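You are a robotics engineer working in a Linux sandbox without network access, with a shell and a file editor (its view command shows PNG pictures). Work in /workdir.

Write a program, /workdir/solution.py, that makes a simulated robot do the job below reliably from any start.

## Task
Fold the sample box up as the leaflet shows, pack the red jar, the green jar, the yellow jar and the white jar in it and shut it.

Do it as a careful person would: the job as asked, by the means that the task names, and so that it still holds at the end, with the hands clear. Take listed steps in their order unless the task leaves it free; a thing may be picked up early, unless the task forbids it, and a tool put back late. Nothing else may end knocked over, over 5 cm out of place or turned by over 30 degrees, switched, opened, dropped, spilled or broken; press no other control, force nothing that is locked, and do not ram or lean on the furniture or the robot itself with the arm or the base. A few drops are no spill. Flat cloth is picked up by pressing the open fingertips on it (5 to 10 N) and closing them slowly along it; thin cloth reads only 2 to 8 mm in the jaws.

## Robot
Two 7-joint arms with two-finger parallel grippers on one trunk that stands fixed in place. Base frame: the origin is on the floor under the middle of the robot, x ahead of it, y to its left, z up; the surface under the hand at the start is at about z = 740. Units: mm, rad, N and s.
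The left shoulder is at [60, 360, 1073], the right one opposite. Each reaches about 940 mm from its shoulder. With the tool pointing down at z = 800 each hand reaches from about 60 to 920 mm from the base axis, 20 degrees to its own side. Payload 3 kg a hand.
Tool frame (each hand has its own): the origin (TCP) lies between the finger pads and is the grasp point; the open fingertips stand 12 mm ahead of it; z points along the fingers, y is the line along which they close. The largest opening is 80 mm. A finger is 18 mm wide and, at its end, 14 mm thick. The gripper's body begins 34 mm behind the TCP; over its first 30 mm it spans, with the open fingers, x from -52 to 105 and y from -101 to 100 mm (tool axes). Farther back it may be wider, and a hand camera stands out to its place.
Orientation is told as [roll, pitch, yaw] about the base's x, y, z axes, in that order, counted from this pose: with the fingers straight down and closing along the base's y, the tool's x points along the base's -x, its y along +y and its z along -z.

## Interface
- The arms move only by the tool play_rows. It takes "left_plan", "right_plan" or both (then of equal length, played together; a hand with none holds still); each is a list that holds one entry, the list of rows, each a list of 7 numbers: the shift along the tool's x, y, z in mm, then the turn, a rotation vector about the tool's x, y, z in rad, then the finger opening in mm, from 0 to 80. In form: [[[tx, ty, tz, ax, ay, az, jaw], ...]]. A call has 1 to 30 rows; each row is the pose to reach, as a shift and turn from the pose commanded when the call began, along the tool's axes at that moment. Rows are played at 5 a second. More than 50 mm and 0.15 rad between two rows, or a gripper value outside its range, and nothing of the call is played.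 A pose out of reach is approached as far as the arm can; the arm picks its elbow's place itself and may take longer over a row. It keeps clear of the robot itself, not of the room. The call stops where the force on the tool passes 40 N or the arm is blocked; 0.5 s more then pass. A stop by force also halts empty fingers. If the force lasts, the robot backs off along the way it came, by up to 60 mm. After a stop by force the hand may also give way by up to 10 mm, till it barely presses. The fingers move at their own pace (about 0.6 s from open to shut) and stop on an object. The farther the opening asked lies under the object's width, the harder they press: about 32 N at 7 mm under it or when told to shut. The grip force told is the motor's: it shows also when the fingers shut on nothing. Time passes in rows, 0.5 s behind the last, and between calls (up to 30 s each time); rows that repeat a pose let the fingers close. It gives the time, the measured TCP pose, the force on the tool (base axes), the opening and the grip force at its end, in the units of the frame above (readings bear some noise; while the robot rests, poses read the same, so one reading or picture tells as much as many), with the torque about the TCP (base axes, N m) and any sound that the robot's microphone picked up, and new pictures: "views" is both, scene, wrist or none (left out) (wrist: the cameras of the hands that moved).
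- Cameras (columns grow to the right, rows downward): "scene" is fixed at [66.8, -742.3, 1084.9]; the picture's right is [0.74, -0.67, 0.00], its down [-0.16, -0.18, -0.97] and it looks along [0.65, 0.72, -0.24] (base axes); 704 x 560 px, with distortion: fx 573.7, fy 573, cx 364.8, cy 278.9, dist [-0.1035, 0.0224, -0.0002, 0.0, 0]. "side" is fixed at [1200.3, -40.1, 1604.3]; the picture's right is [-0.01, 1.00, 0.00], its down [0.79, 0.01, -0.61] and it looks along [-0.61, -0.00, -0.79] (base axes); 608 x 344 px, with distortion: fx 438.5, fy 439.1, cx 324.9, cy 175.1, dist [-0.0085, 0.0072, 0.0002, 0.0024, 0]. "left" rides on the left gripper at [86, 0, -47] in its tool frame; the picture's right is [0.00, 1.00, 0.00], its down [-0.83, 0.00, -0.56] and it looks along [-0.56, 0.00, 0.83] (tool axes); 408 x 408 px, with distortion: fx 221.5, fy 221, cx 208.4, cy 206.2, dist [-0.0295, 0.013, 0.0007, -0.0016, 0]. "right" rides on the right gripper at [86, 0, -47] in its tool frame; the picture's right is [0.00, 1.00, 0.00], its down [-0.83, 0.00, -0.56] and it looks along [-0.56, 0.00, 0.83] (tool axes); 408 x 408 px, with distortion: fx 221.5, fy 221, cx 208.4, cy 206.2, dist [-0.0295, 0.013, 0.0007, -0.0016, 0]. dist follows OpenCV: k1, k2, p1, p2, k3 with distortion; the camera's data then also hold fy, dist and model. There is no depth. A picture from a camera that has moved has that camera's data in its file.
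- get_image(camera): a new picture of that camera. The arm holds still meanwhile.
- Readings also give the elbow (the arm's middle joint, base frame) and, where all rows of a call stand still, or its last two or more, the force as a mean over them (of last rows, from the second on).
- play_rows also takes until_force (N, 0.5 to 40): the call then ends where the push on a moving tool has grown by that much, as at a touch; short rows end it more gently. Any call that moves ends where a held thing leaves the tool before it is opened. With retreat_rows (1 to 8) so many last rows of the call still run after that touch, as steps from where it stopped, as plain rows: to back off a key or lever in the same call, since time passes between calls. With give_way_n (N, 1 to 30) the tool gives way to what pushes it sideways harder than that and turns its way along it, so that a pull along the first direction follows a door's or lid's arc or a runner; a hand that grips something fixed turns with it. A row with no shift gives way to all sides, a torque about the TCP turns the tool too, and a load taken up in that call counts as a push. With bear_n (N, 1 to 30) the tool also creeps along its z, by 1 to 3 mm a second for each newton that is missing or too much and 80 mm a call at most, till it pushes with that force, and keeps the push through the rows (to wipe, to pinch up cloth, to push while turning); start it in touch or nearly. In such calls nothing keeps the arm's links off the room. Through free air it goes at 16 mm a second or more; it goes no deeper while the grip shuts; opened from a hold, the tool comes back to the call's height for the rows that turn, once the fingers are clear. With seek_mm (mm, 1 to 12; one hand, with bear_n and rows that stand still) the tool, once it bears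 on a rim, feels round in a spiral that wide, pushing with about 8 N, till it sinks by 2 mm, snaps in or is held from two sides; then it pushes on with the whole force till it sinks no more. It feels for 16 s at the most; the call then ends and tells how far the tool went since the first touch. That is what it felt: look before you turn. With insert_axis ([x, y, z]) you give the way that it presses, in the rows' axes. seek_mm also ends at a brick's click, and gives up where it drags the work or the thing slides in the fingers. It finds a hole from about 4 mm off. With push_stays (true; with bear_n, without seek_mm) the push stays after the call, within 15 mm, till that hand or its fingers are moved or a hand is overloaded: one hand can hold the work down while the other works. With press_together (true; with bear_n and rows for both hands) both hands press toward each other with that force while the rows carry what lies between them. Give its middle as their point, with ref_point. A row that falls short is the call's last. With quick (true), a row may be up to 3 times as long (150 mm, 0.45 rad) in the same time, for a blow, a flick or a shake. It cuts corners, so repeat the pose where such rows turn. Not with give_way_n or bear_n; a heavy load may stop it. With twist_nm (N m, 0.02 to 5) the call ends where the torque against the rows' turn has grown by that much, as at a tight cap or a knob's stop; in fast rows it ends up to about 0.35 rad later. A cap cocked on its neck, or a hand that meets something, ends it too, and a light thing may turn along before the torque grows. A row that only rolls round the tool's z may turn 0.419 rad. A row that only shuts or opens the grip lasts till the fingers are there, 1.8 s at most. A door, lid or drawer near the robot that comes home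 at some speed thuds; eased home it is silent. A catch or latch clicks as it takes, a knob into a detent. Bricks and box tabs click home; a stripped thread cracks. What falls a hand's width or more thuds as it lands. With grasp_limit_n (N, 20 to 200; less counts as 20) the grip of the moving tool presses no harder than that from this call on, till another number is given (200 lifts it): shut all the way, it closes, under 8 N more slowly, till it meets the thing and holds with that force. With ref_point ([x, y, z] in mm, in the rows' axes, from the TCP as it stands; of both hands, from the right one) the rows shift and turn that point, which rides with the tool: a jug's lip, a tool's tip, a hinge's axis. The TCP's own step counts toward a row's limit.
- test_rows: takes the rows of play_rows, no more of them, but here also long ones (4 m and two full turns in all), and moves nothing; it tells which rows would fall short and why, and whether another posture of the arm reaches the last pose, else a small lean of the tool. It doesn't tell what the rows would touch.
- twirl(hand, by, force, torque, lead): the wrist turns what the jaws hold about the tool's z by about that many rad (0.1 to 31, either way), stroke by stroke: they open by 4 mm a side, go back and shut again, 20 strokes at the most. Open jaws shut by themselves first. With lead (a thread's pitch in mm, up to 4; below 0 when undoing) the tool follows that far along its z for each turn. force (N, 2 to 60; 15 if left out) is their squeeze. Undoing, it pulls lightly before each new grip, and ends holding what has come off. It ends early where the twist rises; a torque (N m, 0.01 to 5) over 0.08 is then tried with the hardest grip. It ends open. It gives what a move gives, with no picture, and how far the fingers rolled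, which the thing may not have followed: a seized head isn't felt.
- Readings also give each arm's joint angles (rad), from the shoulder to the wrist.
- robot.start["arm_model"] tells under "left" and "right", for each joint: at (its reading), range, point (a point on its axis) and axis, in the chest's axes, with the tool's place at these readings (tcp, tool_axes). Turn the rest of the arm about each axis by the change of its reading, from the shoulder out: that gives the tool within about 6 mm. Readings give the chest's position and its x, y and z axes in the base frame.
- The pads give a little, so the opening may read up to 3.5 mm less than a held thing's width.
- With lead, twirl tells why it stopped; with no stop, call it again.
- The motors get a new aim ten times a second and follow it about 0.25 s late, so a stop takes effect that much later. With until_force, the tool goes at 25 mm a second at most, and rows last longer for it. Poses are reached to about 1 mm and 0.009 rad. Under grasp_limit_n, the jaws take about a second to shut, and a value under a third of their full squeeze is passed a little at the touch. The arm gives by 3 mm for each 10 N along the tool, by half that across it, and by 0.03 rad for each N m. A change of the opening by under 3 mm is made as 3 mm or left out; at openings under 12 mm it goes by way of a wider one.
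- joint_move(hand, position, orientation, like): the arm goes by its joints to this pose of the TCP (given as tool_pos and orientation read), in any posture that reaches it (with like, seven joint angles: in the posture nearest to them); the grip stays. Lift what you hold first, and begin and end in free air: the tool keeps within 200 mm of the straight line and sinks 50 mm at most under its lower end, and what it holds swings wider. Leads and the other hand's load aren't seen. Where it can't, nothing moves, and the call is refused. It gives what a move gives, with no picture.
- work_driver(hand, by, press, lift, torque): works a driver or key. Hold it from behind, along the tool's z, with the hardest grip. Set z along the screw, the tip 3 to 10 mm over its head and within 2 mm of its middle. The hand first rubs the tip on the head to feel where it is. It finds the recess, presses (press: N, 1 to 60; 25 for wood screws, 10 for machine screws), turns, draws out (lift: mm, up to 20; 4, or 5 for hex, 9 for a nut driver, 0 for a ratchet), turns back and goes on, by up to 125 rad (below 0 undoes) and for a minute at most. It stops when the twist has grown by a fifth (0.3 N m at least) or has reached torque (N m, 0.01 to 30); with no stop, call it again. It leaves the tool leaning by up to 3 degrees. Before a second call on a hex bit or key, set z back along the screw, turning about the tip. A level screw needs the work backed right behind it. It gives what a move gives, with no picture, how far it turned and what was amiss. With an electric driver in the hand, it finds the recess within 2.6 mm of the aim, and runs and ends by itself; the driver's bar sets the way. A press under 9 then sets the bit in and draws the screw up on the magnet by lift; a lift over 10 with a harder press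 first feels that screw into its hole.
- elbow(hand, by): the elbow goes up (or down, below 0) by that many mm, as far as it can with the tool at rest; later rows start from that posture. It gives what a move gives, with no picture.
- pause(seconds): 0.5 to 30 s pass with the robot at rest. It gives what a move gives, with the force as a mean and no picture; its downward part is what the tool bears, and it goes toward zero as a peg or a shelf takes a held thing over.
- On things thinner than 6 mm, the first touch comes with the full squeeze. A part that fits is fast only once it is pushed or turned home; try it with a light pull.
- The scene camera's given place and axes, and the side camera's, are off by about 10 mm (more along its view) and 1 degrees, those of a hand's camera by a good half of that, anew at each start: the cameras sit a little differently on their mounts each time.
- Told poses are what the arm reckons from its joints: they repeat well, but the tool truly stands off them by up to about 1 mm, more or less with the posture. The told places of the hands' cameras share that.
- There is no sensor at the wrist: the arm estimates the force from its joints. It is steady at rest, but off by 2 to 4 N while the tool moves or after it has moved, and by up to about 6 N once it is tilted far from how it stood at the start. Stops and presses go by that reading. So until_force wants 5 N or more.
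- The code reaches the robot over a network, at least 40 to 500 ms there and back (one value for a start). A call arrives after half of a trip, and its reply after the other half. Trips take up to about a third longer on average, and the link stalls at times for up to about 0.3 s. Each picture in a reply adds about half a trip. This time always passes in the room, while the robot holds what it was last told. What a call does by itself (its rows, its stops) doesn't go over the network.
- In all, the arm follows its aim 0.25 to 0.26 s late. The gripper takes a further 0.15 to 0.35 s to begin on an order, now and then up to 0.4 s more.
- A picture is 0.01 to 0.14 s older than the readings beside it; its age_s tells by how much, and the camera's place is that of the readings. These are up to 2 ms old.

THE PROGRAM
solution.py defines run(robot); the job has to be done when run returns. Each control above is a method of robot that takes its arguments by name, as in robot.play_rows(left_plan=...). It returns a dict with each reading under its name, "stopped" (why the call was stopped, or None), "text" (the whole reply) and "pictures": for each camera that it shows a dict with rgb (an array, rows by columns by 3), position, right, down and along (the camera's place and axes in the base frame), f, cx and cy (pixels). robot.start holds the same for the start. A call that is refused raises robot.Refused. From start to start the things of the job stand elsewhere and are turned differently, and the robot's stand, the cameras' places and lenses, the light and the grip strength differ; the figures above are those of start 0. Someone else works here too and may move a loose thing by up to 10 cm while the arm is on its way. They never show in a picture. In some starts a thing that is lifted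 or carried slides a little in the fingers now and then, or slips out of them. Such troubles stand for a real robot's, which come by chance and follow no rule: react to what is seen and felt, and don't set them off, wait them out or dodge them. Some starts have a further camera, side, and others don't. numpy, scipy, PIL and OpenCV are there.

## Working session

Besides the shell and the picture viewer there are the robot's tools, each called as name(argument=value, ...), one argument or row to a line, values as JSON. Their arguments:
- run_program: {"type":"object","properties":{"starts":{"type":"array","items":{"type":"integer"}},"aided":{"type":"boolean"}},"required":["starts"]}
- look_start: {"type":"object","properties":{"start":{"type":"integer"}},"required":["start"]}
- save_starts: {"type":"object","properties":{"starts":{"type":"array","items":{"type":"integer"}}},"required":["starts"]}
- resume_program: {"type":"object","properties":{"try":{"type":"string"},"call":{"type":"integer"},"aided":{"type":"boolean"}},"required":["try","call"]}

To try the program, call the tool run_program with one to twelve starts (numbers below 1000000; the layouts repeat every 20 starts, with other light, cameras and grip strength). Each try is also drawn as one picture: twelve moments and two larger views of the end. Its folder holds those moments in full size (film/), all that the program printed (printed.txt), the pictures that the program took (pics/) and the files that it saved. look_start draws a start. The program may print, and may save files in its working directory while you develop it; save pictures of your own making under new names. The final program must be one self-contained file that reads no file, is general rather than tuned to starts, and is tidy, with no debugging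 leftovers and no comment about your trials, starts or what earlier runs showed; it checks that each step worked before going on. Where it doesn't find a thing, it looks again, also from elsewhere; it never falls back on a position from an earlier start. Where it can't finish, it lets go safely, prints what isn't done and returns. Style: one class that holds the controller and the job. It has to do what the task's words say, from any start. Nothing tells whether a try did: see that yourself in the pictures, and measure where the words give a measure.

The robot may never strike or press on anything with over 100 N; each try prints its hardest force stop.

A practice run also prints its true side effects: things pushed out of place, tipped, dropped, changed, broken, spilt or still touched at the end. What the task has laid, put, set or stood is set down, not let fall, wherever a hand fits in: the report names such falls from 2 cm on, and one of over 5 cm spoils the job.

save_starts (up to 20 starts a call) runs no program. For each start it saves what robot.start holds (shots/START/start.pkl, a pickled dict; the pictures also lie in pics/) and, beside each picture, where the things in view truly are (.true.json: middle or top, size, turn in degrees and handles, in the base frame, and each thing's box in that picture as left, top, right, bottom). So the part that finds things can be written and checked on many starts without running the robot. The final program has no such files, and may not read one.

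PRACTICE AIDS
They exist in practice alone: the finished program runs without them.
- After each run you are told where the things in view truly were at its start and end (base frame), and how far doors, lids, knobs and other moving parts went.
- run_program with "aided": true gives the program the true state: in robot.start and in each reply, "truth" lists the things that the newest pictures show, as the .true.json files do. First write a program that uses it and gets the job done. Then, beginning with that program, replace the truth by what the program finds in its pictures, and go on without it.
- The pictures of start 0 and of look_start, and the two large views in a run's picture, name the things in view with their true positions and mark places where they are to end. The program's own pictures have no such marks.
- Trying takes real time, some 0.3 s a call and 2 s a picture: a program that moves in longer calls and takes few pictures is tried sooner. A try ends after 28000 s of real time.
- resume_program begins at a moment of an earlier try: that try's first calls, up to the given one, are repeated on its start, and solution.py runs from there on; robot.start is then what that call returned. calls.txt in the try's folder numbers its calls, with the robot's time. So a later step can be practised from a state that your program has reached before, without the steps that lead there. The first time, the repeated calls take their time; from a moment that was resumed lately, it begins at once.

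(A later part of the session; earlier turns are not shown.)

run_program(
  starts=[63,64,65,66,67,68],
)

```text
start 63: the program ran to its end; ended at 959 s after 539 calls; force stops 3, the hardest at 40 N; side effects: none; picture: runs/076_start63/film.png
truly, at the start (base frame, mm): sample box middle [497.0, -64.0, 741.0], turned 164.0 degrees; red jar middle [572.0, 203.0, 755.0], turned -39.0 degrees; sample box inside top [496.0, -65.0, 743.0], turned 164.0 degrees; green jar middle [516.0, 294.0, 755.0], turned -117.0 degrees; yellow jar middle [471.0, 183.0, 755.0], turned -175.0 degrees; white jar middle [586.0, 378.0, 755.0], turned 42.0 degrees; sample box right side middle [388.0, -32.0, 741.0], turned to -0.0 degrees (shut 90.0, open 0.0); sample box front wall middle [526.0, 35.0, 741.0], turned to -0.0 degrees (shut 90.0, open 0.0); sample box back wall middle [468.0, -163.0, 741.0], turned to -0.0 degrees (shut 90.0, open 0.0); sample box wall top middle [534.0, 64.0, 741.0], turned to -0.0 degrees (shut 90.0, open 0.0); sample box left side middle [605.0, -96.0, 741.0], turned to -0.0 degrees (shut 90.0, open 0.0); sample box right front ear middle [417.0, 66.0, 741.0], turned to -0.0 degrees (shut 90.0, open 0.0); sample box right back ear middle [360.0, -130.0, 741.0], turned to 0.0 degrees (shut 90.0, open 0.0); sample box inner wall middle [543.0, 92.0, 741.0], turned to -0.0 degrees (shut 90.0, open 0.0); sample box left front ear middle [634.0, 3.0, 741.0], turned to -0.0 degrees (shut 90.0, open 0.0); sample box left back ear middle [576.0, -194.0, 741.0], turned to 0.0 degrees (shut 90.0, open 0.0)
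truly, at the end (base frame, mm): sample box middle [528.0, -84.0, 741.0], turned 180.0 degrees; red jar middle [558.0, -111.0, 758.0], turned -50.0 degrees; sample box inside top [528.0, -86.0, 743.0], turned 180.0 degrees; green jar middle [494.0, -110.0, 758.0], turned -127.0 degrees; yellow jar middle [557.0, -62.0, 758.0], turned 175.0 degrees; white jar middle [494.0, -62.0, 758.0], turned 32.0 degrees; sample box wall top middle [528.0, -10.0, 795.0], turned to 88.4 degrees (shut 90.0, open 0.0); sample box front wall middle [528.0, -7.0, 768.0], turned to 89.5 degrees (shut 90.0, open 0.0); sample box lid flap middle [528.0, -18.0, 770.0], turned to 87.4 degrees (shut 90.0, open 0.0); sample box inner wall middle [528.0, -14.0, 769.0], turned to 90.8 degrees (shut 90.0, open 0.0); sample box right front ear middle [470.0, -10.0, 768.0], turned to 89.6 degrees (shut 90.0, open 0.0); sample box left front ear middle [585.0, -11.0, 768.0], turned to 89.6 degrees (shut 90.0, open 0.0); sample box lid middle [527.0, -90.0, 793.0], turned to 92.5 degrees (shut 90.0, open 0.0); sample box right lid wing middle [446.0, -87.0, 773.0], turned to 91.4 degrees (shut 90.0, open 0.0); sample box left lid wing middle [609.0, -88.0, 773.0], turned to 92.5 degrees (shut 90.0, open 0.0); sample box right side middle [441.0, -83.0, 768.0], turned to 89.4 degrees (shut 90.0, open 0.0)
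truly, parts that move: sample box right side turns from 90 (shut) to 0 (open) degrees: -0 at the start, -0 to 133.1 on the way, 89.4 at the end; sample box front wall turns from 90 (shut) to 0 (open) degrees: -0 at the start, -0.1 to 91.2 on the way, 89.5 at the end; sample box back wall turns from 90 (shut) to 0 (open) degrees: -0 at the start, -0.3 to 90.5 on the way, 88.4 at the end; sample box wall top turns from 90 (shut) to 0 (open) degrees: -0 at the start, -0.4 to 94.2 on the way, 88.4 at the end; sample box left side turns from 90 (shut) to 0 (open) degrees: -0 at the start, -0 to 134.1 on the way, 89.1 at the end; sample box right front ear turns from 90 (shut) to 0 (open) degrees: -0 at the start, -0 to 150.2 on the way, 89.6 at the end; sample box right back ear turns from 90 (shut) to 0 (open) degrees: 0 at the start, -0.3 to 149.2 on the way, 89.5 at the end; sample box inner wall turns from 90 (shut) to 0 (open) degrees: -0 at the start, -1.5 to 108.1 on the way, 90.8 at the end
fold the near wing: a hand ran into something
while letting go: a hand ran into something
The box is folded, packed and shut.

start 64: the program ran to its end; ended at 1078 s after 501 calls; force stops 0; side effects: none; picture: runs/076_start64/film.png
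truly, at the start (base frame, mm): sample box middle [493.0, -123.0, 741.0], turned -171.0 degrees; red jar middle [601.0, 144.0, 755.0], turned 68.0 degrees; sample box inside top [493.0, -124.0, 743.0], turned -171.0 degrees; green jar middle [733.0, 152.0, 755.0], turned -144.0 degrees; yellow jar middle [458.0, 145.0, 755.0], turned -33.0 degrees; white jar middle [527.0, 349.0, 755.0], turned -173.0 degrees; sample box left back ear middle [620.0, -207.0, 741.0], turned to 0.0 degrees (shut 90.0, open 0.0); sample box left side middle [605.0, -105.0, 741.0], turned to -0.0 degrees (shut 90.0, open 0.0); box leaflet middle [854.0, -175.0, 873.0], turned -107.0 degrees; sample box left lid wing middle [625.0, -309.0, 741.0], turned to 0.0 degrees (shut 90.0, open 0.0); sample box back wall middle [509.0, -225.0, 741.0], turned to -0.0 degrees (shut 90.0, open 0.0); sample box left front ear middle [589.0, -4.0, 741.0], turned to -0.0 degrees (shut 90.0, open 0.0); sample box lid middle [524.0, -322.0, 741.0], turned to 0.0 degrees (shut 90.0, open 0.0); sample box front wall middle [477.0, -21.0, 741.0], turned to -0.0 degrees (shut 90.0, open 0.0); sample box wall top middle [473.0, 9.0, 741.0], turned to -0.0 degrees (shut 90.0, open 0.0); sample box right back ear middle [397.0, -241.0, 741.0], turned to 0.0 degrees (shut 90.0, open 0.0)
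truly, at the end (base frame, mm): sample box middle [522.0, -114.0, 741.0], turned -180.0 degrees; red jar middle [555.0, -141.0, 758.0], turned 59.0 degrees; sample box inside top [522.0, -115.0, 743.0], turned -180.0 degrees; green jar middle [491.0, -140.0, 758.0], turned -153.0 degrees; yellow jar middle [555.0, -91.0, 758.0], turned -42.0 degrees; white jar middle [491.0, -93.0, 758.0], turned 178.0 degrees; sample box wall top middle [521.0, -40.0, 795.0], turned to 89.1 degrees (shut 90.0, open 0.0); sample box lid flap middle [521.0, -48.0, 772.0], turned to 87.4 degrees (shut 90.0, open 0.0); sample box front wall middle [521.0, -37.0, 768.0], turned to 89.5 degrees (shut 90.0, open 0.0); sample box inner wall middle [521.0, -44.0, 768.0], turned to 90.1 degrees (shut 90.0, open 0.0); sample box left front ear middle [579.0, -40.0, 768.0], turned to 89.6 degrees (shut 90.0, open 0.0); sample box right front ear middle [464.0, -41.0, 768.0], turned to 89.6 degrees (shut 90.0, open 0.0); sample box lid middle [522.0, -121.0, 794.0], turned to 92.4 degrees (shut 90.0, open 0.0); sample box left lid wing middle [603.0, -117.0, 774.0], turned to 93.1 degrees (shut 90.0, open 0.0); sample box right lid wing middle [440.0, -118.0, 774.0], turned to 91.6 degrees (shut 90.0, open 0.0); sample box left side middle [609.0, -113.0, 768.0], turned to 89.3 degrees (shut 90.0, open 0.0)
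truly, parts that move: sample box left back ear turns from 90 (shut) to 0 (open) degrees: 0 at the start, 0 to 150.2 on the way, 89.5 at the end; sample box left side turns from 90 (shut) to 0 (open) degrees: -0 at the start, -0 to 133.1 on the way, 89.3 at the end; sample box left lid wing turns from 90 (shut) to 0 (open) degrees: 0 at the start, 0 to 157.9 on the way, 93.1 at the end; sample box back wall turns from 90 (shut) to 0 (open) degrees: -0 at the start, -0.6 to 90.5 on the way, 87.7 at the end; sample box left front ear turns from 90 (shut) to 0 (open) degrees: -0 at the start, -0 to 143.5 on the way, 89.6 at the end; sample box lid turns from 90 (shut) to 0 (open) degrees: 0 at the start, -0.2 to 92.4 on the way, 92.4 at the end; sample box front wall turns from 90 (shut) to 0 (open) degrees: -0 at the start, -1 to 91.1 on the way, 89.5 at the end; sample box wall top turns from 90 (shut) to 0 (open) degrees: -0 at the start, -0.4 to 96.9 on the way, 89.1 at the end
The box is folded, packed and shut.

start 65: the program ran to its end; ended at 981 s after 484 calls; force stops 0; side effects: none; picture: runs/076_start65/film.png
truly, at the start (base frame, mm): sample box middle [590.0, -44.0, 741.0], turned 177.0 degrees; red jar middle [525.0, 190.0, 755.0], turned 154.0 degrees; sample box inside top [590.0, -45.0, 743.0], turned 177.0 degrees; green jar middle [535.0, 294.0, 755.0], turned 66.0 degrees; yellow jar middle [401.0, 87.0, 755.0], turned 113.0 degrees; white jar middle [439.0, 187.0, 755.0], turned 74.0 degrees; sample box back wall middle [585.0, -147.0, 741.0], turned to -0.0 degrees (shut 90.0, open 0.0); sample box right side middle [477.0, -38.0, 741.0], turned to -0.0 degrees (shut 90.0, open 0.0); sample box right back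 ear middle [472.0, -140.0, 741.0], turned to 0.0 degrees (shut 90.0, open 0.0); sample box front wall middle [595.0, 60.0, 741.0], turned to -0.0 degrees (shut 90.0, open 0.0); sample box left side middle [703.0, -49.0, 741.0], turned to -0.0 degrees (shut 90.0, open 0.0); sample box right front ear middle [482.0, 65.0, 741.0], turned to -0.0 degrees (shut 90.0, open 0.0); sample box left back ear middle [698.0, -152.0, 741.0], turned to 0.0 degrees (shut 90.0, open 0.0); sample box lid middle [580.0, -245.0, 741.0], turned to 0.0 degrees (shut 90.0, open 0.0); sample box wall top middle [597.0, 89.0, 741.0], turned to -0.0 degrees (shut 90.0, open 0.0); sample box right lid wing middle [478.0, -243.0, 741.0], turned to 0.0 degrees (shut 90.0, open 0.0)
truly, at the end (base frame, mm): sample box middle [522.0, -114.0, 741.0], turned -180.0 degrees; red jar middle [554.0, -141.0, 758.0], turned 144.0 degrees; sample box inside top [522.0, -116.0, 743.0], turned -180.0 degrees; green jar middle [490.0, -141.0, 758.0], turned 56.0 degrees; yellow jar middle [553.0, -93.0, 758.0], turned 103.0 degrees; white jar middle [490.0, -92.0, 758.0], turned 64.0 degrees; sample box wall top middle [522.0, -41.0, 794.0], turned to 91.7 degrees (shut 90.0, open 0.0); sample box lid flap middle [522.0, -49.0, 778.0], turned to 88.9 degrees (shut 90.0, open 0.0); sample box front wall middle [522.0, -38.0, 768.0], turned to 89.5 degrees (shut 90.0, open 0.0); sample box inner wall middle [522.0, -45.0, 768.0], turned to 87.5 degrees (shut 90.0, open 0.0); sample box lid middle [522.0, -122.0, 797.0], turned to 90.5 degrees (shut 90.0, open 0.0); sample box left front ear middle [579.0, -41.0, 768.0], turned to 89.6 degrees (shut 90.0, open 0.0); sample box right front ear middle [464.0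, -41.0, 768.0], turned to 89.6 degrees (shut 90.0, open 0.0); sample box left lid wing middle [603.0, -118.0, 777.0], turned to 92.0 degrees (shut 90.0, open 0.0); sample box right lid wing middle [440.0, -118.0, 777.0], turned to 91.6 degrees (shut 90.0, open 0.0); sample box left side middle [609.0, -114.0, 768.0], turned to 89.4 degrees (shut 90.0, open 0.0)
truly, parts that move: sample box back wall turns from 90 (shut) to 0 (open) degrees: -0 at the start, -0.5 to 90.5 on the way, 87.5 at the end; sample box right side turns from 90 (shut) to 0 (open) degrees: -0 at the start, -0 to 131.7 on the way, 89.4 at the end; sample box right back ear turns from 90 (shut) to 0 (open) degrees: 0 at the start, 0 to 146.4 on the way, 89.4 at the end; sample box front wall turns from 90 (shut) to 0 (open) degrees: -0 at the start, -0.3 to 91.2 on the way, 89.5 at the end; sample box left side turns from 90 (shut) to 0 (open) degrees: -0 at the start, -0 to 133 on the way, 89.4 at the end; sample box right front ear turns from 90 (shut) to 0 (open) degrees: -0 at the start, -0 to 147.3 on the way, 89.6 at the end; sample box left back ear turns from 90 (shut) to 0 (open) degrees: 0 at the start, 0 to 148.7 on the way, 89.4 at the end; sample box lid turns from 90 (shut) to 0 (open) degrees: 0 at the start, -0.3 to 90.5 on the way, 90.5 at the end
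The box is folded, packed and shut.

start 66: the program ran to its end; ended at 876 s after 459 calls; force stops 0; side effects: none; picture: runs/076_start66/film.png
truly, at the start (base frame, mm): sample box middle [576.0, -139.0, 741.0], turned -151.0 degrees; red jar middle [685.0, 312.0, 755.0], turned 26.0 degrees; sample box inside top [577.0, -140.0, 743.0], turned -151.0 degrees; green jar middle [659.0, 214.0, 755.0], turned -39.0 degrees; yellow jar middle [526.0, 192.0, 755.0], turned -99.0 degrees; white jar middle [666.0, 142.0, 755.0], turned 10.0 degrees; sample box back wall middle [627.0, -229.0, 741.0], turned to -0.0 degrees (shut 90.0, open 0.0); sample box right side middle [478.0, -194.0, 741.0], turned to -0.0 degrees (shut 90.0, open 0.0); sample box right back ear middle [528.0, -283.0, 741.0], turned to 0.0 degrees (shut 90.0, open 0.0); sample box left side middle [675.0, -83.0, 741.0], turned to -0.0 degrees (shut 90.0, open 0.0); sample box left back ear middle [725.0, -172.0, 741.0], turned to 0.0 degrees (shut 90.0, open 0.0); sample box front wall middle [526.0, -49.0, 741.0], turned to -0.0 degrees (shut 90.0, open 0.0); sample box lid middle [675.0, -314.0, 741.0], turned to 0.0 degrees (shut 90.0, open 0.0); sample box right front ear middle [428.0, -105.0, 741.0], turned to -0.0 degrees (shut 90.0, open 0.0); sample box wall top middle [511.0, -23.0, 741.0], turned to -0.0 degrees (shut 90.0, open 0.0); sample box right lid wing middle [588.0, -367.0, 741.0], turned to 0.0 degrees (shut 90.0, open 0.0)
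truly, at the end (base frame, mm): sample box middle [520.0, -113.0, 741.0], turned -179.0 degrees; red jar middle [553.0, -139.0, 758.0], turned 17.0 degrees; sample box inside top [520.0, -115.0, 743.0], turned -179.0 degrees; green jar middle [488.0, -139.0, 758.0], turned -48.0 degrees; yellow jar middle [550.0, -91.0, 758.0], turned -107.0 degrees; white jar middle [488.0, -90.0, 758.0], turned 1.0 degrees; sample box wall top middle [519.0, -39.0, 795.0], turned to 89.5 degrees (shut 90.0, open 0.0); sample box lid flap middle [519.0, -48.0, 772.0], turned to 87.1 degrees (shut 90.0, open 0.0); sample box front wall middle [519.0, -36.0, 768.0], turned to 89.5 degrees (shut 90.0, open 0.0); sample box inner wall middle [519.0, -43.0, 768.0], turned to 89.7 degrees (shut 90.0, open 0.0); sample box right front ear middle [461.0, -40.0, 768.0], turned to 89.6 degrees (shut 90.0, open 0.0); sample box left front ear middle [576.0, -39.0, 768.0], turned to 89.6 degrees (shut 90.0, open 0.0); sample box lid middle [520.0, -120.0, 794.0], turned to 92.6 degrees (shut 90.0, open 0.0); sample box right lid wing middle [439.0, -118.0, 774.0], turned to 92.3 degrees (shut 90.0, open 0.0); sample box left lid wing middle [601.0, -116.0, 774.0], turned to 92.4 degrees (shut 90.0, open 0.0); sample box right side middle [433.0, -114.0, 768.0], turned to 89.4 degrees (shut 90.0, open 0.0)
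truly, parts that move: sample box back wall turns from 90 (shut) to 0 (open) degrees: -0 at the start, -1.5 to 90.5 on the way, 87.6 at the end; sample box right side turns from 90 (shut) to 0 (open) degrees: -0 at the start, -0 to 132.3 on the way, 89.4 at the end; sample box right back ear turns from 90 (shut) to 0 (open) degrees: 0 at the start, -0.4 to 147.6 on the way, 89.5 at the end; sample box left side turns from 90 (shut) to 0 (open) degrees: -0 at the start, -0 to 134.6 on the way, 89.1 at the end; sample box left back ear turns from 90 (shut) to 0 (open) degrees: 0 at the start, -0.4 to 143.9 on the way, 89.5 at the end; sample box front wall turns from 90 (shut) to 0 (open) degrees: -0 at the start, -0.8 to 91 on the way, 89.5 at the end; sample box lid turns from 90 (shut) to 0 (open) degrees: 0 at the start, -0.1 to 92.6 on the way, 92.6 at the end; sample box right front ear turns from 90 (shut) to 0 (open) degrees: -0 at the start, -0 to 150 on the way, 89.6 at the end
The box is folded, packed and shut.

start 67: the program ran to its end; ended at 1089 s after 514 calls; force stops 0; side effects: none; picture: runs/076_start67/film.png
truly, at the start (base frame, mm): sample box middle [680.0, -231.0, 741.0], turned 164.0 degrees; red jar middle [592.0, 46.0, 755.0], turned -9.0 degrees; sample box inside top [680.0, -232.0, 743.0], turned 164.0 degrees; green jar middle [515.0, -65.0, 755.0], turned -28.0 degrees; yellow jar middle [525.0, 123.0, 755.0], turned 122.0 degrees; white jar middle [697.0, 46.0, 755.0], turned 52.0 degrees; sample box right side middle [571.0, -200.0, 741.0], turned to -0.0 degrees (shut 90.0, open 0.0); sample box right back ear middle [544.0, -299.0, 741.0], turned to 0.0 degrees (shut 90.0, open 0.0); sample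 box right front ear middle [599.0, -102.0, 741.0], turned to -0.0 degrees (shut 90.0, open 0.0); sample box back wall middle [652.0, -330.0, 741.0], turned to -0.0 degrees (shut 90.0, open 0.0); sample box right lid wing middle [527.0, -400.0, 741.0], turned to 0.0 degrees (shut 90.0, open 0.0); sample box front wall middle [708.0, -131.0, 741.0], turned to -0.0 degrees (shut 90.0, open 0.0); sample box lid middle [626.0, -425.0, 741.0], turned to 0.0 degrees (shut 90.0, open 0.0); sample box wall top middle [716.0, -102.0, 741.0], turned to -0.0 degrees (shut 90.0, open 0.0); sample box inner wall middle [724.0, -74.0, 741.0], turned to -0.0 degrees (shut 90.0, open 0.0); sample box left side middle [789.0, -261.0, 741.0], turned to -0.0 degrees (shut 90.0, open 0.0)
truly, at the end (base frame, mm): sample box middle [568.0, -73.0, 741.0], turned -180.0 degrees; red jar middle [602.0, -98.0, 758.0], turned -14.0 degrees; sample box inside top [568.0, -75.0, 743.0], turned -180.0 degrees; green jar middle [538.0, -99.0, 758.0], turned -36.0 degrees; yellow jar middle [602.0, -49.0, 758.0], turned 112.0 degrees; white jar middle [540.0, -49.0, 758.0], turned 43.0 degrees; sample box wall top middle [567.0, 0.0, 795.0], turned to 90.5 degrees (shut 90.0, open 0.0); sample box lid flap middle [567.0, -8.0, 775.0], turned to 88.3 degrees (shut 90.0, open 0.0); sample box front wall middle [567.0, 4.0, 768.0], turned to 89.5 degrees (shut 90.0, open 0.0); sample box inner wall middle [567.0, -3.0, 768.0], turned to 88.7 degrees (shut 90.0, open 0.0); sample box lid middle [568.0, -80.0, 796.0], turned to 91.3 degrees (shut 90.0, open 0.0); sample box left front ear middle [625.0, 1.0, 768.0], turned to 89.6 degrees (shut 90.0, open 0.0); sample box right front ear middle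 [510.0, 0.0, 768.0], turned to 89.6 degrees (shut 90.0, open 0.0); sample box left lid wing middle [649.0, -76.0, 776.0], turned to 93.3 degrees (shut 90.0, open 0.0); sample box right lid wing middle [487.0, -77.0, 776.0], turned to 92.1 degrees (shut 90.0, open 0.0); sample box left side middle [655.0, -73.0, 768.0], turned to 89.2 degrees (shut 90.0, open 0.0)
truly, parts that move: sample box right side turns from 90 (shut) to 0 (open) degrees: -0 at the start, -0 to 133.3 on the way, 89.2 at the end; sample box right back ear turns from 90 (shut) to 0 (open) degrees: 0 at the start, 0 to 150.1 on the way, 89.4 at the end; sample box right front ear turns from 90 (shut) to 0 (open) degrees: -0 at the start, -0 to 145.7 on the way, 89.6 at the end; sample box back wall turns from 90 (shut) to 0 (open) degrees: -0 at the start, -2.1 to 90.5 on the way, 87.5 at the end; sample box right lid wing turns from 90 (shut) to 0 (open) degrees: 0 at the start, 0 to 156.4 on the way, 92.1 at the end; sample box front wall turns from 90 (shut) to 0 (open) degrees: -0 at the start, -0.9 to 90.9 on the way, 89.5 at the end; sample box lid turns from 90 (shut) to 0 (open) degrees: 0 at the start, -0.2 to 91.3 on the way, 91.3 at the end; sample box wall top turns from 90 (shut) to 0 (open) degrees: -0 at the start, -0.4 to 96.7 on the way, 90.5 at the end
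The box is folded, packed and shut.

start 68: the program ran to its end; ended at 961 s after 495 calls; force stops 0; side effects: none; picture: runs/076_start68/film.png
truly, at the start (base frame, mm): sample box middle [532.0, -39.0, 741.0], turned 149.0 degrees; red jar middle [452.0, 312.0, 755.0], turned -53.0 degrees; sample box inside top [532.0, -41.0, 743.0], turned 149.0 degrees; green jar middle [606.0, 278.0, 755.0], turned -173.0 degrees; yellow jar middle [457.0, 221.0, 755.0], turned -6.0 degrees; white jar middle [380.0, 245.0, 755.0], turned -45.0 degrees; sample box right side middle [436.0, 19.0, 741.0], turned to -0.0 degrees (shut 90.0, open 0.0); sample box back wall middle [479.0, -128.0, 741.0], turned to -0.0 degrees (shut 90.0, open 0.0); sample box right back ear middle [383.0, -69.0, 741.0], turned to 0.0 degrees (shut 90.0, open 0.0); sample box front wall middle [586.0, 49.0, 741.0], turned to -0.0 degrees (shut 90.0, open 0.0); sample box right front ear middle [489.0, 107.0, 741.0], turned to -0.0 degrees (shut 90.0, open 0.0); sample box left side middle [629.0, -98.0, 741.0], turned to -0.0 degrees (shut 90.0, open 0.0); sample box wall top middle [601.0, 74.0, 741.0], turned to -0.0 degrees (shut 90.0, open 0.0); sample box left back ear middle [576.0, -186.0, 741.0], turned to 0.0 degrees (shut 90.0, open 0.0); sample box lid middle [428.0, -212.0, 741.0], turned to -0.0 degrees (shut 90.0, open 0.0); sample box right lid wing middle [339.0, -161.0, 741.0], turned to 0.0 degrees (shut 90.0, open 0.0)
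truly, at the end (base frame, mm): sample box middle [500.0, -55.0, 741.0], turned -180.0 degrees; red jar middle [533.0, -82.0, 758.0], turned -61.0 degrees; sample box inside top [500.0, -57.0, 743.0], turned -180.0 degrees; green jar middle [469.0, -83.0, 758.0], turned 177.0 degrees; yellow jar middle [532.0, -33.0, 758.0], turned -15.0 degrees; white jar middle [468.0, -34.0, 758.0], turned -54.0 degrees; sample box wall top middle [499.0, 18.0, 794.0], turned to 91.6 degrees (shut 90.0, open 0.0); sample box lid flap middle [499.0, 10.0, 772.0], turned to 87.3 degrees (shut 90.0, open 0.0); sample box front wall middle [499.0, 21.0, 768.0], turned to 89.5 degrees (shut 90.0, open 0.0); sample box inner wall middle [499.0, 14.0, 768.0], turned to 87.7 degrees (shut 90.0, open 0.0); sample box left front ear middle [557.0, 18.0, 768.0], turned to 89.6 degrees (shut 90.0, open 0.0); sample box right front ear middle [442.0, 18.0, 768.0], turned to 89.6 degrees (shut 90.0, open 0.0); sample box lid middle [500.0, -63.0, 794.0], turned to 92.4 degrees (shut 90.0, open 0.0); sample box right lid wing middle [418.0, -60.0, 774.0], turned to 91.5 degrees (shut 90.0, open 0.0); sample box left lid wing middle [582.0, -59.0, 774.0], turned to 88.7 degrees (shut 90.0, open 0.0); sample box left side middle [587.0, -55.0, 768.0], turned to 89.4 degrees (shut 90.0, open 0.0)
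truly, parts that move: sample box right side turns from 90 (shut) to 0 (open) degrees: -0 at the start, -0 to 132.5 on the way, 89.3 at the end; sample box back wall turns from 90 (shut) to 0 (open) degrees: -0 at the start, -0.3 to 90.5 on the way, 87.6 at the end; sample box right back ear turns from 90 (shut) to 0 (open) degrees: 0 at the start, 0 to 147.9 on the way, 89.5 at the end; sample box front wall turns from 90 (shut) to 0 (open) degrees: -0 at the start, -0.9 to 90.9 on the way, 89.5 at the end; sample box right front ear turns from 90 (shut) to 0 (open) degrees: -0 at the start, -0 to 146.9 on the way, 89.6 at the end; sample box left side turns from 90 (shut) to 0 (open) degrees: -0 at the start, -0 to 133.6 on the way, 89.4 at the end; sample box wall top turns from 90 (shut) to 0 (open) degrees: -0 at the start, -0.4 to 96.3 on the way, 91.6 at the end; sample box left back ear turns from 90 (shut) to 0 (open) degrees: 0 at the start, 0 to 146.8 on the way, 89.5 at the end
The box is folded, packed and shut.
```

```bash
cd /workdir && dev/S 076 | grep -v '^ *$' | sed -E 's/fs=7[0-9] ns=7[0-9] [nf][bf]e=[0-9]+; //g' | cut -c1-520; python3 dev/lifts.py 076 | grep FAIL
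```

```text
## 076_start63 qmin 0.8 err [0. 0. 0.] max [0 0 0]
    q0.92 (496,-62,163) edge 352 jars r(572,204) g(516,295) y(471,183) w(586,378) >(520,-82,180) >(520,-82,180) ns=24; >(453,-83,180) fs=30; fs=78; >(520,-84,180) ns=77; nbe=87; nfe=81; fbe=84; ffe=81; E(-189,18) (6,2) q0.97 *click, click* >(450,-86,180) fw=91; >(520,-84,180) 
  [344] stop play<touch<find_edge stopped in row 5 (right hand): the force on the tool passed its limit at 40 N (the r
  [345] stop play<press stopped in row 1 (right hand): the force on the tool passed its limit at 40 N (the readings ar
  [345] TROUBLE a hand ran into something
  [346] stop play<let_go<let_go stopped in row 1 (right hand): the force on the tool passed its limit at 40 N (the rea
    nw=1; 
  [352] AGAIN fold the near wing 1: nw=92; fla=66; red green yellow white bac=86 lid=90; END 539 959s
## 076_start64 qmin 0.91 err [0. 0. 0.] max [0 0 0]
    q0.98 (493,-122,189) edge 352 jars r(600,146) g(733,154) y(456,145) w(525,349) >(520,-122,180) >(520,-122,180) ns=34; >(485,-124,180) fs=30; >(505,-125,180) fs=78; ns=78; nbe=87; nfe=87; fbe=87; ffe=84; E(-187,30) (12,2) q0.88 *click, click* >(474,-127,180) fw=93; >(520,-117,180) nw=92; fla=74; red green yellow white bac=85 lid=91; END 501 1076s
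## 076_start65 qmin 0.78 err [0. 0. 0.] max [0 0 0]
    q0.93 (590,-46,177) edge 352 jars r(526,192) g(536,294) y(403,86) w(442,188) >(520,-178,180) ns=31; >(473,-178,180) fs=29; fs=78; >(520,-182,180) ns=77; nbe=84; nfe=81; fbe=87; ffe=81; E(-186,34) (14,2) q0.88 *click, click* >(474,-151,180) fw=92; >(520,-117,180) nw=91; fla=67; red green yellow white bac=86 lid=91; END 484 980s
## 076_start66 qmin 0.79 err [0. 0. 0.] max [0 0 0]
    q0.87 (575,-140,209) edge 400 jars r(684,310) g(658,212) w(665,139) >(520,-140,180) >(520,-144,180) ns=33; fs=34; fs=78; ns=77; nbe=87; nfe=84; fbe=84; ffe=81; E(-186,31) (13,2) q0.92 *click, click* >(520,-117,180) fw=93; nw=92; fla=68; red green yellow white bac=85 lid=91; END 459 875s
## 076_start67 qmin 0.85 err [0. 0. 0.] max [0 0 0]
    q0.90 (681,-230,164) edge 452 jars r(592,44) g(516,-66) y(525,119) w(697,45) red green white >(567,-130,180) ns=34; fs=35; >(567,-130,180) fs=78; ns=80; nbe=87; nfe=87; fbe=87; ffe=87; E(-187,30) (12,2) q0.98 *click, click* >(567,-75,180) fw=94; nw=93; fla=75; red green yellow white bac=84 lid=91; END 514 1089s
## 076_start68 qmin 0.89 err [0. 0. 0.] max [0 0 0]
    q0.99 (533,-39,149) edge 348 jars r(450,312) g(604,280) y(455,220) w(378,244) >(520,-55,180) >(520,-55,180) ns=31; >(489,-56,180) fs=28; fs=78; >(520,-59,180) ns=77; nbe=84; nfe=84; fbe=84; ffe=81; E(-187,30) (12,2) q0.94 *click, click* >(502,-57,180) fw=88; nw=92; fla=70; red green yellow white bac=85 lid=91; END 495 960s
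    FAIL 076_start63 (15.1, '', 18.5, 0) 0 0
```

```bash
cd /workdir && ls src && wc -l src/* && grep -n "def find_edge" -A75 src/d_job.py
```

```text
a_head.py
b_arm.py
c_eye.py
d_job.py
z_dev.py
  120 src/a_head.py
  211 src/b_arm.py
  376 src/c_eye.py
  685 src/d_job.py
   73 src/z_dev.py
 1465 total
89:    def find_edge(self, hand, edge, outward, tool):
90-        """Feels for a flat panel's free edge with the side of the closed fingertips; gives where it is."""
91-        foot = self.foot(tool, toward=-outward)
92-        sunk = (tool @ (foot - self.foot(tool)))[2]
93-        outside = edge + 8 * outward + sunk * Z
94-        self.settle(hand, self.at(outside + 20 * Z, tool, foot, 0))
95-        self.settle(hand, self.at(outside + 2.5 * Z, tool, foot), step=6)
96-        if self.go(hand, self.at(outside + Z, tool, foot), step=0.35, until_force=5):
97-            self.go(hand, self.shifted(hand, 0.7 * Z, jaw=0))
98-        dip = max(-outward[0], 0)       # an arm that draws toward the robot rides up a little
99-        if not self.touch(hand, self.shifted(hand, -16 * outward - dip * Z)):
100-            raise RuntimeError("a panel's edge was not felt")
101-        return self.aimed(hand, foot)
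102-
103-    def lift_edge(self, hand, edge, outward, length, tool, top, press, creep=0.06, dwell=3):
104-        """Presses against a flat panel's edge and lifts it by friction, so that it stays a little off the table.
105-
106-        Gives where on the box the edge was felt.
107-        """
108-        foot = self.foot(tool, toward=-outward)
109-        found = self.find_edge(hand, edge, outward, tool)
110-        felt = found - self.give() @ turn(Z, self.pose[2])
111-        crease = found - length * outward
112-        self.go(hand, self.at(found - press * outward, tool, foot), step=2)
113-        self.go(hand, [self.at(crease + (length - press - creep * a) * swing(outward, a)[0], tool, foot)
114-                       for a in np.arange(2, top + 0.1, 3)], step=8, rest=5 * dwell)
115-        self.go(hand, self.shifted(hand, 22 * outward + 4 * Z), step=8)
116-        self.follow_holder()
117-        return felt
118-
119-    def bend(self, hand, name, place, length, tool, goal, radius, dwell=7):
120-        """Bends a panel that stands off the table over to `goal` degrees and lets it spring back."""
121-        outward, start = PANELS[name][2], self.angles[name]
122-        foot, crease = self.foot(tool, toward=-outward), vec(*place, CARD / 2)
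123-        self.farther[name] += 5 * (start > 48)      # it has been bent before and has sprung back too far
124-        goal += self.farther[name]
125-        floor = 2 + (tool @ (foot - self.foot(tool)))[2]
126-        drop = max(crease[2] + length * np.sin(np.radians(min(start, 16))) - floor, 1)
127-
128-        def point(a):
129-            along, normal = swing(outward, a)
130-            if a >= 90:
131-                return crease + radius * along + 1.5 * normal
132-            return (crease + (length - np.interp(a, (40, 80), (2.5, 0))) * along + np.interp(a, (40, 80), (0, 1.5)) * normal
133-                    - Z * np.interp(a, (16, 30, 90), (drop, max(drop, 12), length - radius)))
134-        outside = point(start) + 11 * outward
135-        outside[2] = floor if start < 24 else outside[2] - 2
136-        self.go(hand, self.at(outside * (1, 1, 0) + 75 * Z, tool, foot, 0))
137-        self.go(hand, self.at(outside + 20 * Z, tool, foot))
138-        self.go(hand, self.at(outside, tool, foot), step=8)
139-        if start < 24 and self.touch(hand, self.at(outside - 15 * outward, tool, foot)):
140-            crease += outward * ((self.aimed(hand, foot) - crease) @ outward - length * np.cos(np.radians(15)))
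141-        first = 15 if start < 24 else start - 3
142-        self.go(hand, [self.at(point(a), tool, foot) for a in np.linspace(first, goal, int((goal - first) / 6) + 2)], step=10)
143-        self.wait(dwell)
144-        self.go(hand, [self.at(point(a), tool, foot) for a in np.linspace(goal, 0.45 * goal, 6)], step=14)
145-        self.go(hand, self.shifted(hand, 6 * outward + 45 * Z))
146-        self.angles[name] = max(start, 0.63 * (goal - 12))
147-
148-    def crease(self, hand, name, place, length, tool, goal, radius, dwell=7, lifting_tool=None):
149-        """Lifts a panel off the table if it still lies flat, and bends it over."""
150-        outward = PANELS[name][2]
151-        if self.angles[name] < 10:
152-            edge, lifting_tool = vec(*place, 0) + length * outward, tool if lifting_tool is None else lifting_tool
153-            self.go(hand, self.at(edge + 10 * outward + 85 * Z, lifting_tool, jaw=0))
154-            self.lift_edge(hand, edge, outward, length, lifting_tool, top=40, press=4.3)
155-            self.angles[name] = 17
156-        self.bend(hand, name, place, length, tool, goal, radius, dwell)
157-
158-    # ------------------------------------------------------------------ the leaflet's steps
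159-
160-    def hold_end(self, hand, y=167):
161-        self.hold(hand, (0, END[hand] * y, CARD), at_own_end(hand, 18), 80)
162-
163-    def start_side(self, side, sign, hand):
164-        self.make_room(*[(245, 0, 130)] * (sign < 0))
```

```bash
cd /workdir && cat src/a_head.py src/b_arm.py
```

```text
"""Fold the sample box up, pack the four jars in it and shut it.

Most places are given in the box's own frame: the origin lies on the table under the middle of the
box's base, Y points toward the lid, Z up, and X toward the near side (the one facing the robot).
"""
import contextlib
import itertools
import re
from functools import partial

import cv2
import numpy as np
from scipy.optimize import least_squares
from scipy.spatial.transform import Rotation

TABLE = 740.0                       # height of the table top
CARD = 3.0                          # thickness of the card
WALL = 56.0                         # height of the rolled front wall
JAR_RADIUS, JAR_HEIGHT = 19.5, 30.0
GRASP = 24.0                        # height at which a jar is held
JARS = ('red', 'green', 'yellow', 'white')
HANDS = ('left', 'right')
OTHER = {'left': 'right', 'right': 'left'}
END = {'left': -1, 'right': 1}      # the end of the box, along its Y, that is each hand's own
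SHOULDER = {'left': np.array([60.0, 360.0]), 'right': np.array([60.0, -360.0])}
X, Y, Z = np.eye(3)
AROUND = np.stack(np.meshgrid(*[np.arange(-45, 46.0)] * 2, indexing='ij'), -1)      # a fine map around a jar


def vec(*values):
    return np.array(values, float)


def turn(axis, degrees):
    return Rotation.from_rotvec(np.radians(degrees) * np.asarray(axis, float)).as_matrix()


def lean(toward_x, toward_y):
    """Tips the wrist over the fingertips by so many degrees toward +X and +Y."""
    return Rotation.from_rotvec(np.radians([-toward_y, toward_x, 0])).as_matrix()


def swing(outward, degrees):
    """For a panel that lay along `outward`: the way it points at this angle, and its outer face's normal."""
    a = np.radians(degrees)
    return outward * np.cos(a) + Z * np.sin(a), outward * np.sin(a) - Z * np.cos(a)


# Tool orientations with the fingers down, named by the side on which the hand's camera sits.
NEAR = np.diag([1.0, -1.0, -1.0])
BACK = turn(Z, 90) @ NEAR
FRONT = turn(Z, -90) @ NEAR
NEUTRAL = np.diag([-1.0, 1.0, -1.0])        # what the robot tells as orientation [0, 0, 0]
TIP = vec(0, 0, 12)                         # the fingertips' middle in the tool frame
CAMERA = vec(86, 0, -47)                    # the hand camera's place in the tool frame


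def at_own_end(hand, slant):
    """A hand's orientation toward its own end of the box: its camera on that side, its wrist leaned that way."""
    return lean(0, END[hand] * slant) @ (FRONT if hand == 'left' else BACK)


def blank():
    """The flat blank: panel -> (parent, point on the crease, way from the crease to the free edge, outline)."""
    def both_sides(half):
        return half + [(-x, y) for x, y in reversed(half)]
    panels = {
        'base': (None, None, None, both_sides([(86.5, -76.5), (86.5, 76.5)])),
        'front': ('base', (0, -76.5), -Y, both_sides([(87, -76.5), (87, -130)])),
        'top': ('front', (0, -130), -Y, both_sides([(84.5, -130), (84.5, -136.5)])),
        'inner': ('top', (0, -136.5), -Y, both_sides([(84.2, -136.5), (80.7, -187.7)])),
        'back': ('base', (0, 76.5), Y, both_sides([(87, 76.5), (87, 129.5)])),
        'lid': ('back', (0, 129.5), Y, both_sides([(83, 129.5), (83, 272.5)])),
        'flap': ('lid', (0, 272.5), Y, both_sides([(77.7, 272.5), (65.7, 317.2)])),
    }
    side = [(86.5, -73.2), (139.8, -73.2), (139.8, 73.2), (86.5, 73.2)]
    ear = [(89.5, 73.2), (137.8, 73.2), (137.8, 113.6), (127.8, 133.1), (89.5, 133.1)]
    wing = [(82, 135.5), (96, 140.5), (108, 152), (117.6, 166.2), (127.2, 185.5), (127.2, 248.7), (82, 266)]
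    for name, s in (('near', 1), ('far', -1)):
        def mirror(outline, t=1):
            return [(s * x, t * y) for x, y in outline]
        panels[name + ' side'] = ('base', (s * 86.5, 0), s * X, mirror(side))
        panels[name + ' front ear'] = (name + ' side', (0, -73.2), -Y, mirror(ear, -1))
        panels[name + ' back ear'] = (name + ' side', (0, 73.2), Y, mirror(ear))
        panels[name + ' wing'] = ('lid', (s * 82, 0), s * X, mirror(wing))
        panels[name + ' tab'] = ('inner', (0, -187.7), -Y, mirror([(31, -187.7), (31, -190.7), (65, -190.7), (65, -187.7)]))
    return panels


PANELS = blank()
ROLLED = {'front': 90, 'inner': 90, 'near side': 89, 'far side': 89, 'near front ear': 90, 'far front ear': 90}


class BoxPacker:
    """Drives both arms, keeps track of the box and the jars through the hand cameras, and does the job."""

    CELL = 4.0      # grain of the table's map

    def __init__(self, robot):
        self.robot = robot
        self.reading = dict(robot.start)
        self.aim = {hand: self.measured(hand) for hand in HANDS}
        self.jaw = {hand: float(np.clip(self.reading[hand + '_gripper_width'], 0, 80)) for hand in HANDS}
        self.clicks = 0
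        self.carried = None                                 # the jar in the left hand
        self.holder = None                                  # the hand that holds the box,
        self.held_at, self.push = np.zeros(3), 0            # where it stood last, and how hard it bears down
        self.mount = {hand: np.zeros(6) for hand in HANDS}  # each camera's shift and turn off its told place
        self.table_warmth = {}
        self.cells = np.stack(np.meshgrid(np.arange(200, 1000, self.CELL), np.arange(-700, 700, self.CELL), indexing='ij'), -1)
        self.bare = np.zeros(self.cells.shape[:2], bool)    # where the table's top has been seen
        self.covered = self.bare.copy()                     # where the box or a jar has stood
        self.rim = self.rims()
        self.pose = vec(550, -120, 180)                     # the box's x, y and yaw; only a place to begin looking
        self.angles = dict.fromkeys(PANELS, 0.0)
        self.farther = dict.fromkeys(PANELS, 0)             # how much more than usual each panel needs bending
        self.jars = {}                                      # each jar's place,
        self.axis = dict.fromkeys(JARS, Z)                  # and the way from its foot to its cap
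        self.views = []

    # ------------------------------------------------------------------ moving the arms

    def note(self, reply):
        self.reading.update(reply)
        self.clicks += str(reply.get('heard')).count('click')
        return reply

    def measured(self, hand):
        orientation = Rotation.from_euler('xyz', self.reading[hand + '_orientation']).as_matrix() @ NEUTRAL
        return vec(*self.reading[hand + '_tool_pos']), orientation

    def to_base(self, point, pose=None):
        pose = self.pose if pose is None else pose
        return vec(pose[0], pose[1], TABLE) + turn(Z, pose[2]) @ point

    def to_box(self, point, pose=None):
        pose = self.pose if pose is None else pose
        return (point - vec(pose[0], pose[1], TABLE)) @ turn(Z, pose[2])

    def at(self, point, tool, part=TIP, jaw=None, pose=None):
        """The waypoint that puts a part of the tool (tool axes) on a point of the box's frame."""
        pose = self.pose if pose is None else pose
        return self.to_base(vec(*point) - tool @ part, pose), turn(Z, pose[2]) @ tool, jaw

    def aimed(self, hand, part):
        position, orientation = self.aim[hand]
        return self.to_box(position + orientation @ part)

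    def shifted(self, hand, shift, jaw=None):
        position, orientation = self.aim[hand]
        return position + turn(Z, self.pose[2]) @ vec(*shift), orientation, jaw

    @staticmethod
    def foot(tool, jaw=0, toward=0 * X):
        """The fingertips' lowest edge or corner; of those on the side `toward`, if that is given."""
        corners = np.array([(9 * a, (jaw / 2 + 14) * b, 12) for a in (-1, 1) for b in (-1, 1)])
        merit = corners @ tool.T @ (3 * toward - Z)
        return corners[merit > merit.max() - 0.3].mean(axis=0)

    def rows_for(self, ways, step):
        """Cuts the hands' waypoints into equally many poses, none farther apart than a row may be."""
        poses = {hand: [(*self.aim[hand], self.jaw[hand])] for hand in ways}
        for i in range(max(map(len, ways.values()))):
            legs = {}
            for hand, way in ways.items():
                (p0, r0, j0), (p1, r1, j1) = poses[hand][-1], way[min(i, len(way) - 1)]
                legs[hand] = (p0, r0, j0, p1 - p0, Rotation.from_matrix(r0.T @ r1).as_rotvec(), 0 if j1 is None else j1 - j0)
            count = int(max(max(np.linalg.norm(leg[3]) / step, np.linalg.norm(leg[4]) / 0.14) for leg in legs.values())) + 1
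            for hand, (p0, r0, j0, shift, twist, opening) in legs.items():
                for f in np.arange(1, count + 1) / count:
                    poses[hand].append((p0 + f * shift, r0 @ Rotation.from_rotvec(f * twist).as_matrix(), j0 + f * opening))
        return {hand: way[1:] for hand, way in poses.items()}

    def play(self, batch, **options):
        """Plays one call's poses and follows where they leave each hand's aim. Gives the rows played and why it stopped."""
        plans = {}
        for hand, way in batch.items():
            position, orientation = self.aim[hand]
            plans[hand + '_plan'] = [[[*((p - position) @ orientation).tolist(),
                                       *Rotation.from_matrix(orientation.T @ r).as_rotvec().tolist(),
                                       float(np.clip(jaw, 0, 80))] for p, r, jaw in way]]
        reply = self.note(self.robot.play_rows(views='none', **plans, **options))
        stopped = reply['stopped'] or ''
        short = re.search(r'out of reach.*?row (\d+)', reply['text'])      # a row that falls short ends the call, too
        row = re.search(r'row (\d+)', stopped) or short
        for hand, way in batch.items():
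            played = min(int(row.group(1)), len(way)) if row else len(way)
            before = way[played - 2][0] if played > 1 else self.aim[hand][0]
            position, orientation, self.jaw[hand] = way[played - 1]
            here = self.measured(hand)
            if "row's line" in stopped:
                leg = position - before
                position = before + leg * np.clip((here[0] - before) @ leg / max(leg @ leg, 1e-9), -3, 1)
            elif stopped or 'bear_n' in options or (short and np.linalg.norm(here[0] - position) > 3):
                position, orientation = here
            self.aim[hand] = (position, orientation)
        return played, stopped

    def move(self, ways, step=40, rest=0, **options):
        """Moves the hands through their waypoints. Tells whether a touch (until_force) ended the move."""
        if self.holder in ways:
            self.holder = None
        poses = self.rows_for({hand: way if isinstance(way, list) else [way] for hand, way in ways.items()}, step)
        poses = {hand: way + way[-1:] * rest for hand, way in poses.items()}
        jolts = 0
        while any(poses.values()):
            played, stopped = self.play({hand: way[:30] for hand, way in poses.items()}, **options)
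            poses = {hand: way[played:] for hand, way in poses.items()}
            overload = 'passed its limit' in stopped
            if 'held thing' in stopped:
                if self.carried:
                    name, self.carried = self.carried, None
                    self.jars[name] = self.measured('left')[0][:2]
                    raise RuntimeError(f'the {name} jar slipped from the fingers')
            elif overload and self.holder and jolts < 2 and (self.holder in stopped or 'until_force' in options):
                jolts += 1
                self.press(self.holder)         # an overload of either hand ends the holding hand's push
                if 'until_force' in options:
                    return True
            elif overload or 'blocked' in stopped:
                raise RuntimeError('a hand ran into something')
            elif stopped:
                return True
        return False

    def go(self, hand, way, **options):
        return self.move({hand: way}, **options)

    def settle(self, hand, way, **options):
        """Goes to a waypoint in free air and counts further moves from where the hand has truly come to rest."""
        self.go(hand, way, rest=1, **options)
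        self.aim[hand] = self.measured(hand)

    def grip(self, hand, jaw):
        self.go(hand, (*self.aim[hand], jaw), rest=3)
        return self.reading[hand + '_gripper_width']

    def wait(self, seconds):
        self.note(self.robot.pause(seconds=seconds))

    def give(self):
        """How far the hand that holds the box has been drawn along with it."""
        return (self.measured(self.holder)[0] - self.held_at) * (1, 1, 0) if self.holder else 0 * X

    def follow_holder(self):
        shift = self.give()
        self.pose, self.held_at = self.pose + shift, self.held_at + shift

    def touch(self, hand, end, force=6):
        """Creeps toward a waypoint. Tells whether it met something that pushes back, yields, or stops it twice."""
        way, given, first = end[0] - self.aim[hand][0], self.give(), None
        way /= np.linalg.norm(way)
        for _ in range(6):
            stopped = self.go(hand, end, step=1.2, until_force=force)
            if (self.give() - given) @ way > 0.8:
                return True
            if not stopped:
                return False
            here = self.aim[hand][0]
            if -way @ self.reading[hand + '_wrist_force'] > force or (first is not None and np.linalg.norm(here - first) < 1.5):
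                return True
            first = here
        return True

    def take_posture(self, hand, waypoint, wrist=None):
        """Goes by the joints to a waypoint high over the table, with the elbow upright."""
        position, orientation, _ = waypoint
        sign = -1 if hand == 'left' else 1
        out = (position - 207 * orientation[:, 2])[:2] - SHOULDER[hand]
        heading = np.arctan2(out[1], out[0])
        roll = (heading - np.arctan2(-orientation[1, 0], -orientation[0, 0]) + np.pi) % (2 * np.pi) - np.pi
        shoulder, elbow = (np.interp(np.linalg.norm(out), (300, 550, 750), a) for a in ((-0.6, 0.1, 0.8), (2.8, 2.2, 1.2)))
        like = [sign * heading, shoulder, 0, elbow, *(wrist or (0, np.pi - shoulder - elbow, sign * roll))]
        self.note(self.robot.joint_move(hand=hand, position=position.tolist(), like=[float(q) for q in like],
                                        orientation=Rotation.from_matrix(orientation @ NEUTRAL).as_euler('xyz').tolist()))
        self.aim[hand] = (position, orientation)

    def rise(self, height):
        """Lifts both hands straight up till their fingertips are so high over the table; singly if one holds the other up."""
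        for hands, slack in ((HANDS, 2), (['left'], 25), (['right'], 25)):
            missing = {hand: height - self.aimed(hand, TIP)[2] for hand in hands}
            ways = {hand: [self.shifted(hand, Z * min(up, 15)), self.shifted(hand, Z * up)]
                    for hand, up in missing.items() if up > slack}
            if ways:
                self.move(ways, step=30)
            for hand in hands:
                if np.linalg.norm(self.measured(hand)[0] - self.aim[hand][0]) > 2:
                    self.aim[hand] = self.measured(hand)

    def within_reach(self, hand, point, tool):
        """The tool's orientation, leaned toward the arm's shoulder if the point lies too far out for it."""
        home = self.to_box(vec(*SHOULDER[hand], TABLE)) - (point - 219 * tool[:, 2]) * (1, 1, 0)
        distance = np.linalg.norm(home[:2])
        return lean(*home[:2] / distance * np.clip((distance - 772) / 3.5, 0, 30)) @ tool

    def press(self, hand):
        """Makes a hand bear down on the box and stay so."""
        if self.push:
            self.go(hand, self.shifted(hand, 0 * Z), rest=4, bear_n=self.push, push_stays=True,
                    insert_axis=(-self.aim[hand][1][2]).tolist())
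        self.holder = hand

    def hold(self, hand, point, tool, jaw, force=22):
        """Presses the fingertips on a point of the box and leaves them pressing."""
        point, foot = vec(*point), self.foot(tool, jaw)
        self.go(hand, [self.at(point + Z * up, tool, foot, jaw) for up in (70, 25)])
        self.check_unmoved(hand)
        self.go(hand, self.at(point + Z * 3.5, tool, foot), step=12)
        self.go(hand, self.at(point - Z * 6, tool, foot), step=0.6, until_force=5)
        self.go(hand, self.shifted(hand, -1.5 * Z), step=0.5)
        self.push = force
        self.press(hand)
        self.held_at = self.measured(hand)[0]
        if abs(self.aimed(hand, foot)[2] - point[2]) > 8:
            raise RuntimeError('the box is not under the holding hand')

    def let_go(self):
        """Frees both hands from whatever they are at."""
        for hand in HANDS:
            try:
                self.aim[hand] = self.measured(hand)
                if hand == 'left' and self.carried:
                    self.set_down(self.jars[self.carried], self.aim[hand][1])
                elif self.reading[hand + '_gripper_force'] > 15 and self.reading[hand + '_gripper_width'] > 1:
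                    self.grip(hand, min(self.reading[hand + '_gripper_width'] + 25, 80))
                position, orientation = self.aim[hand]
                self.go(hand, (position - 45 * orientation[:, 2] + 10 * Z, orientation, None), step=10)
            except (RuntimeError, self.robot.Refused) as trouble:
                print('while letting go:', trouble)
        self.carried = None
```

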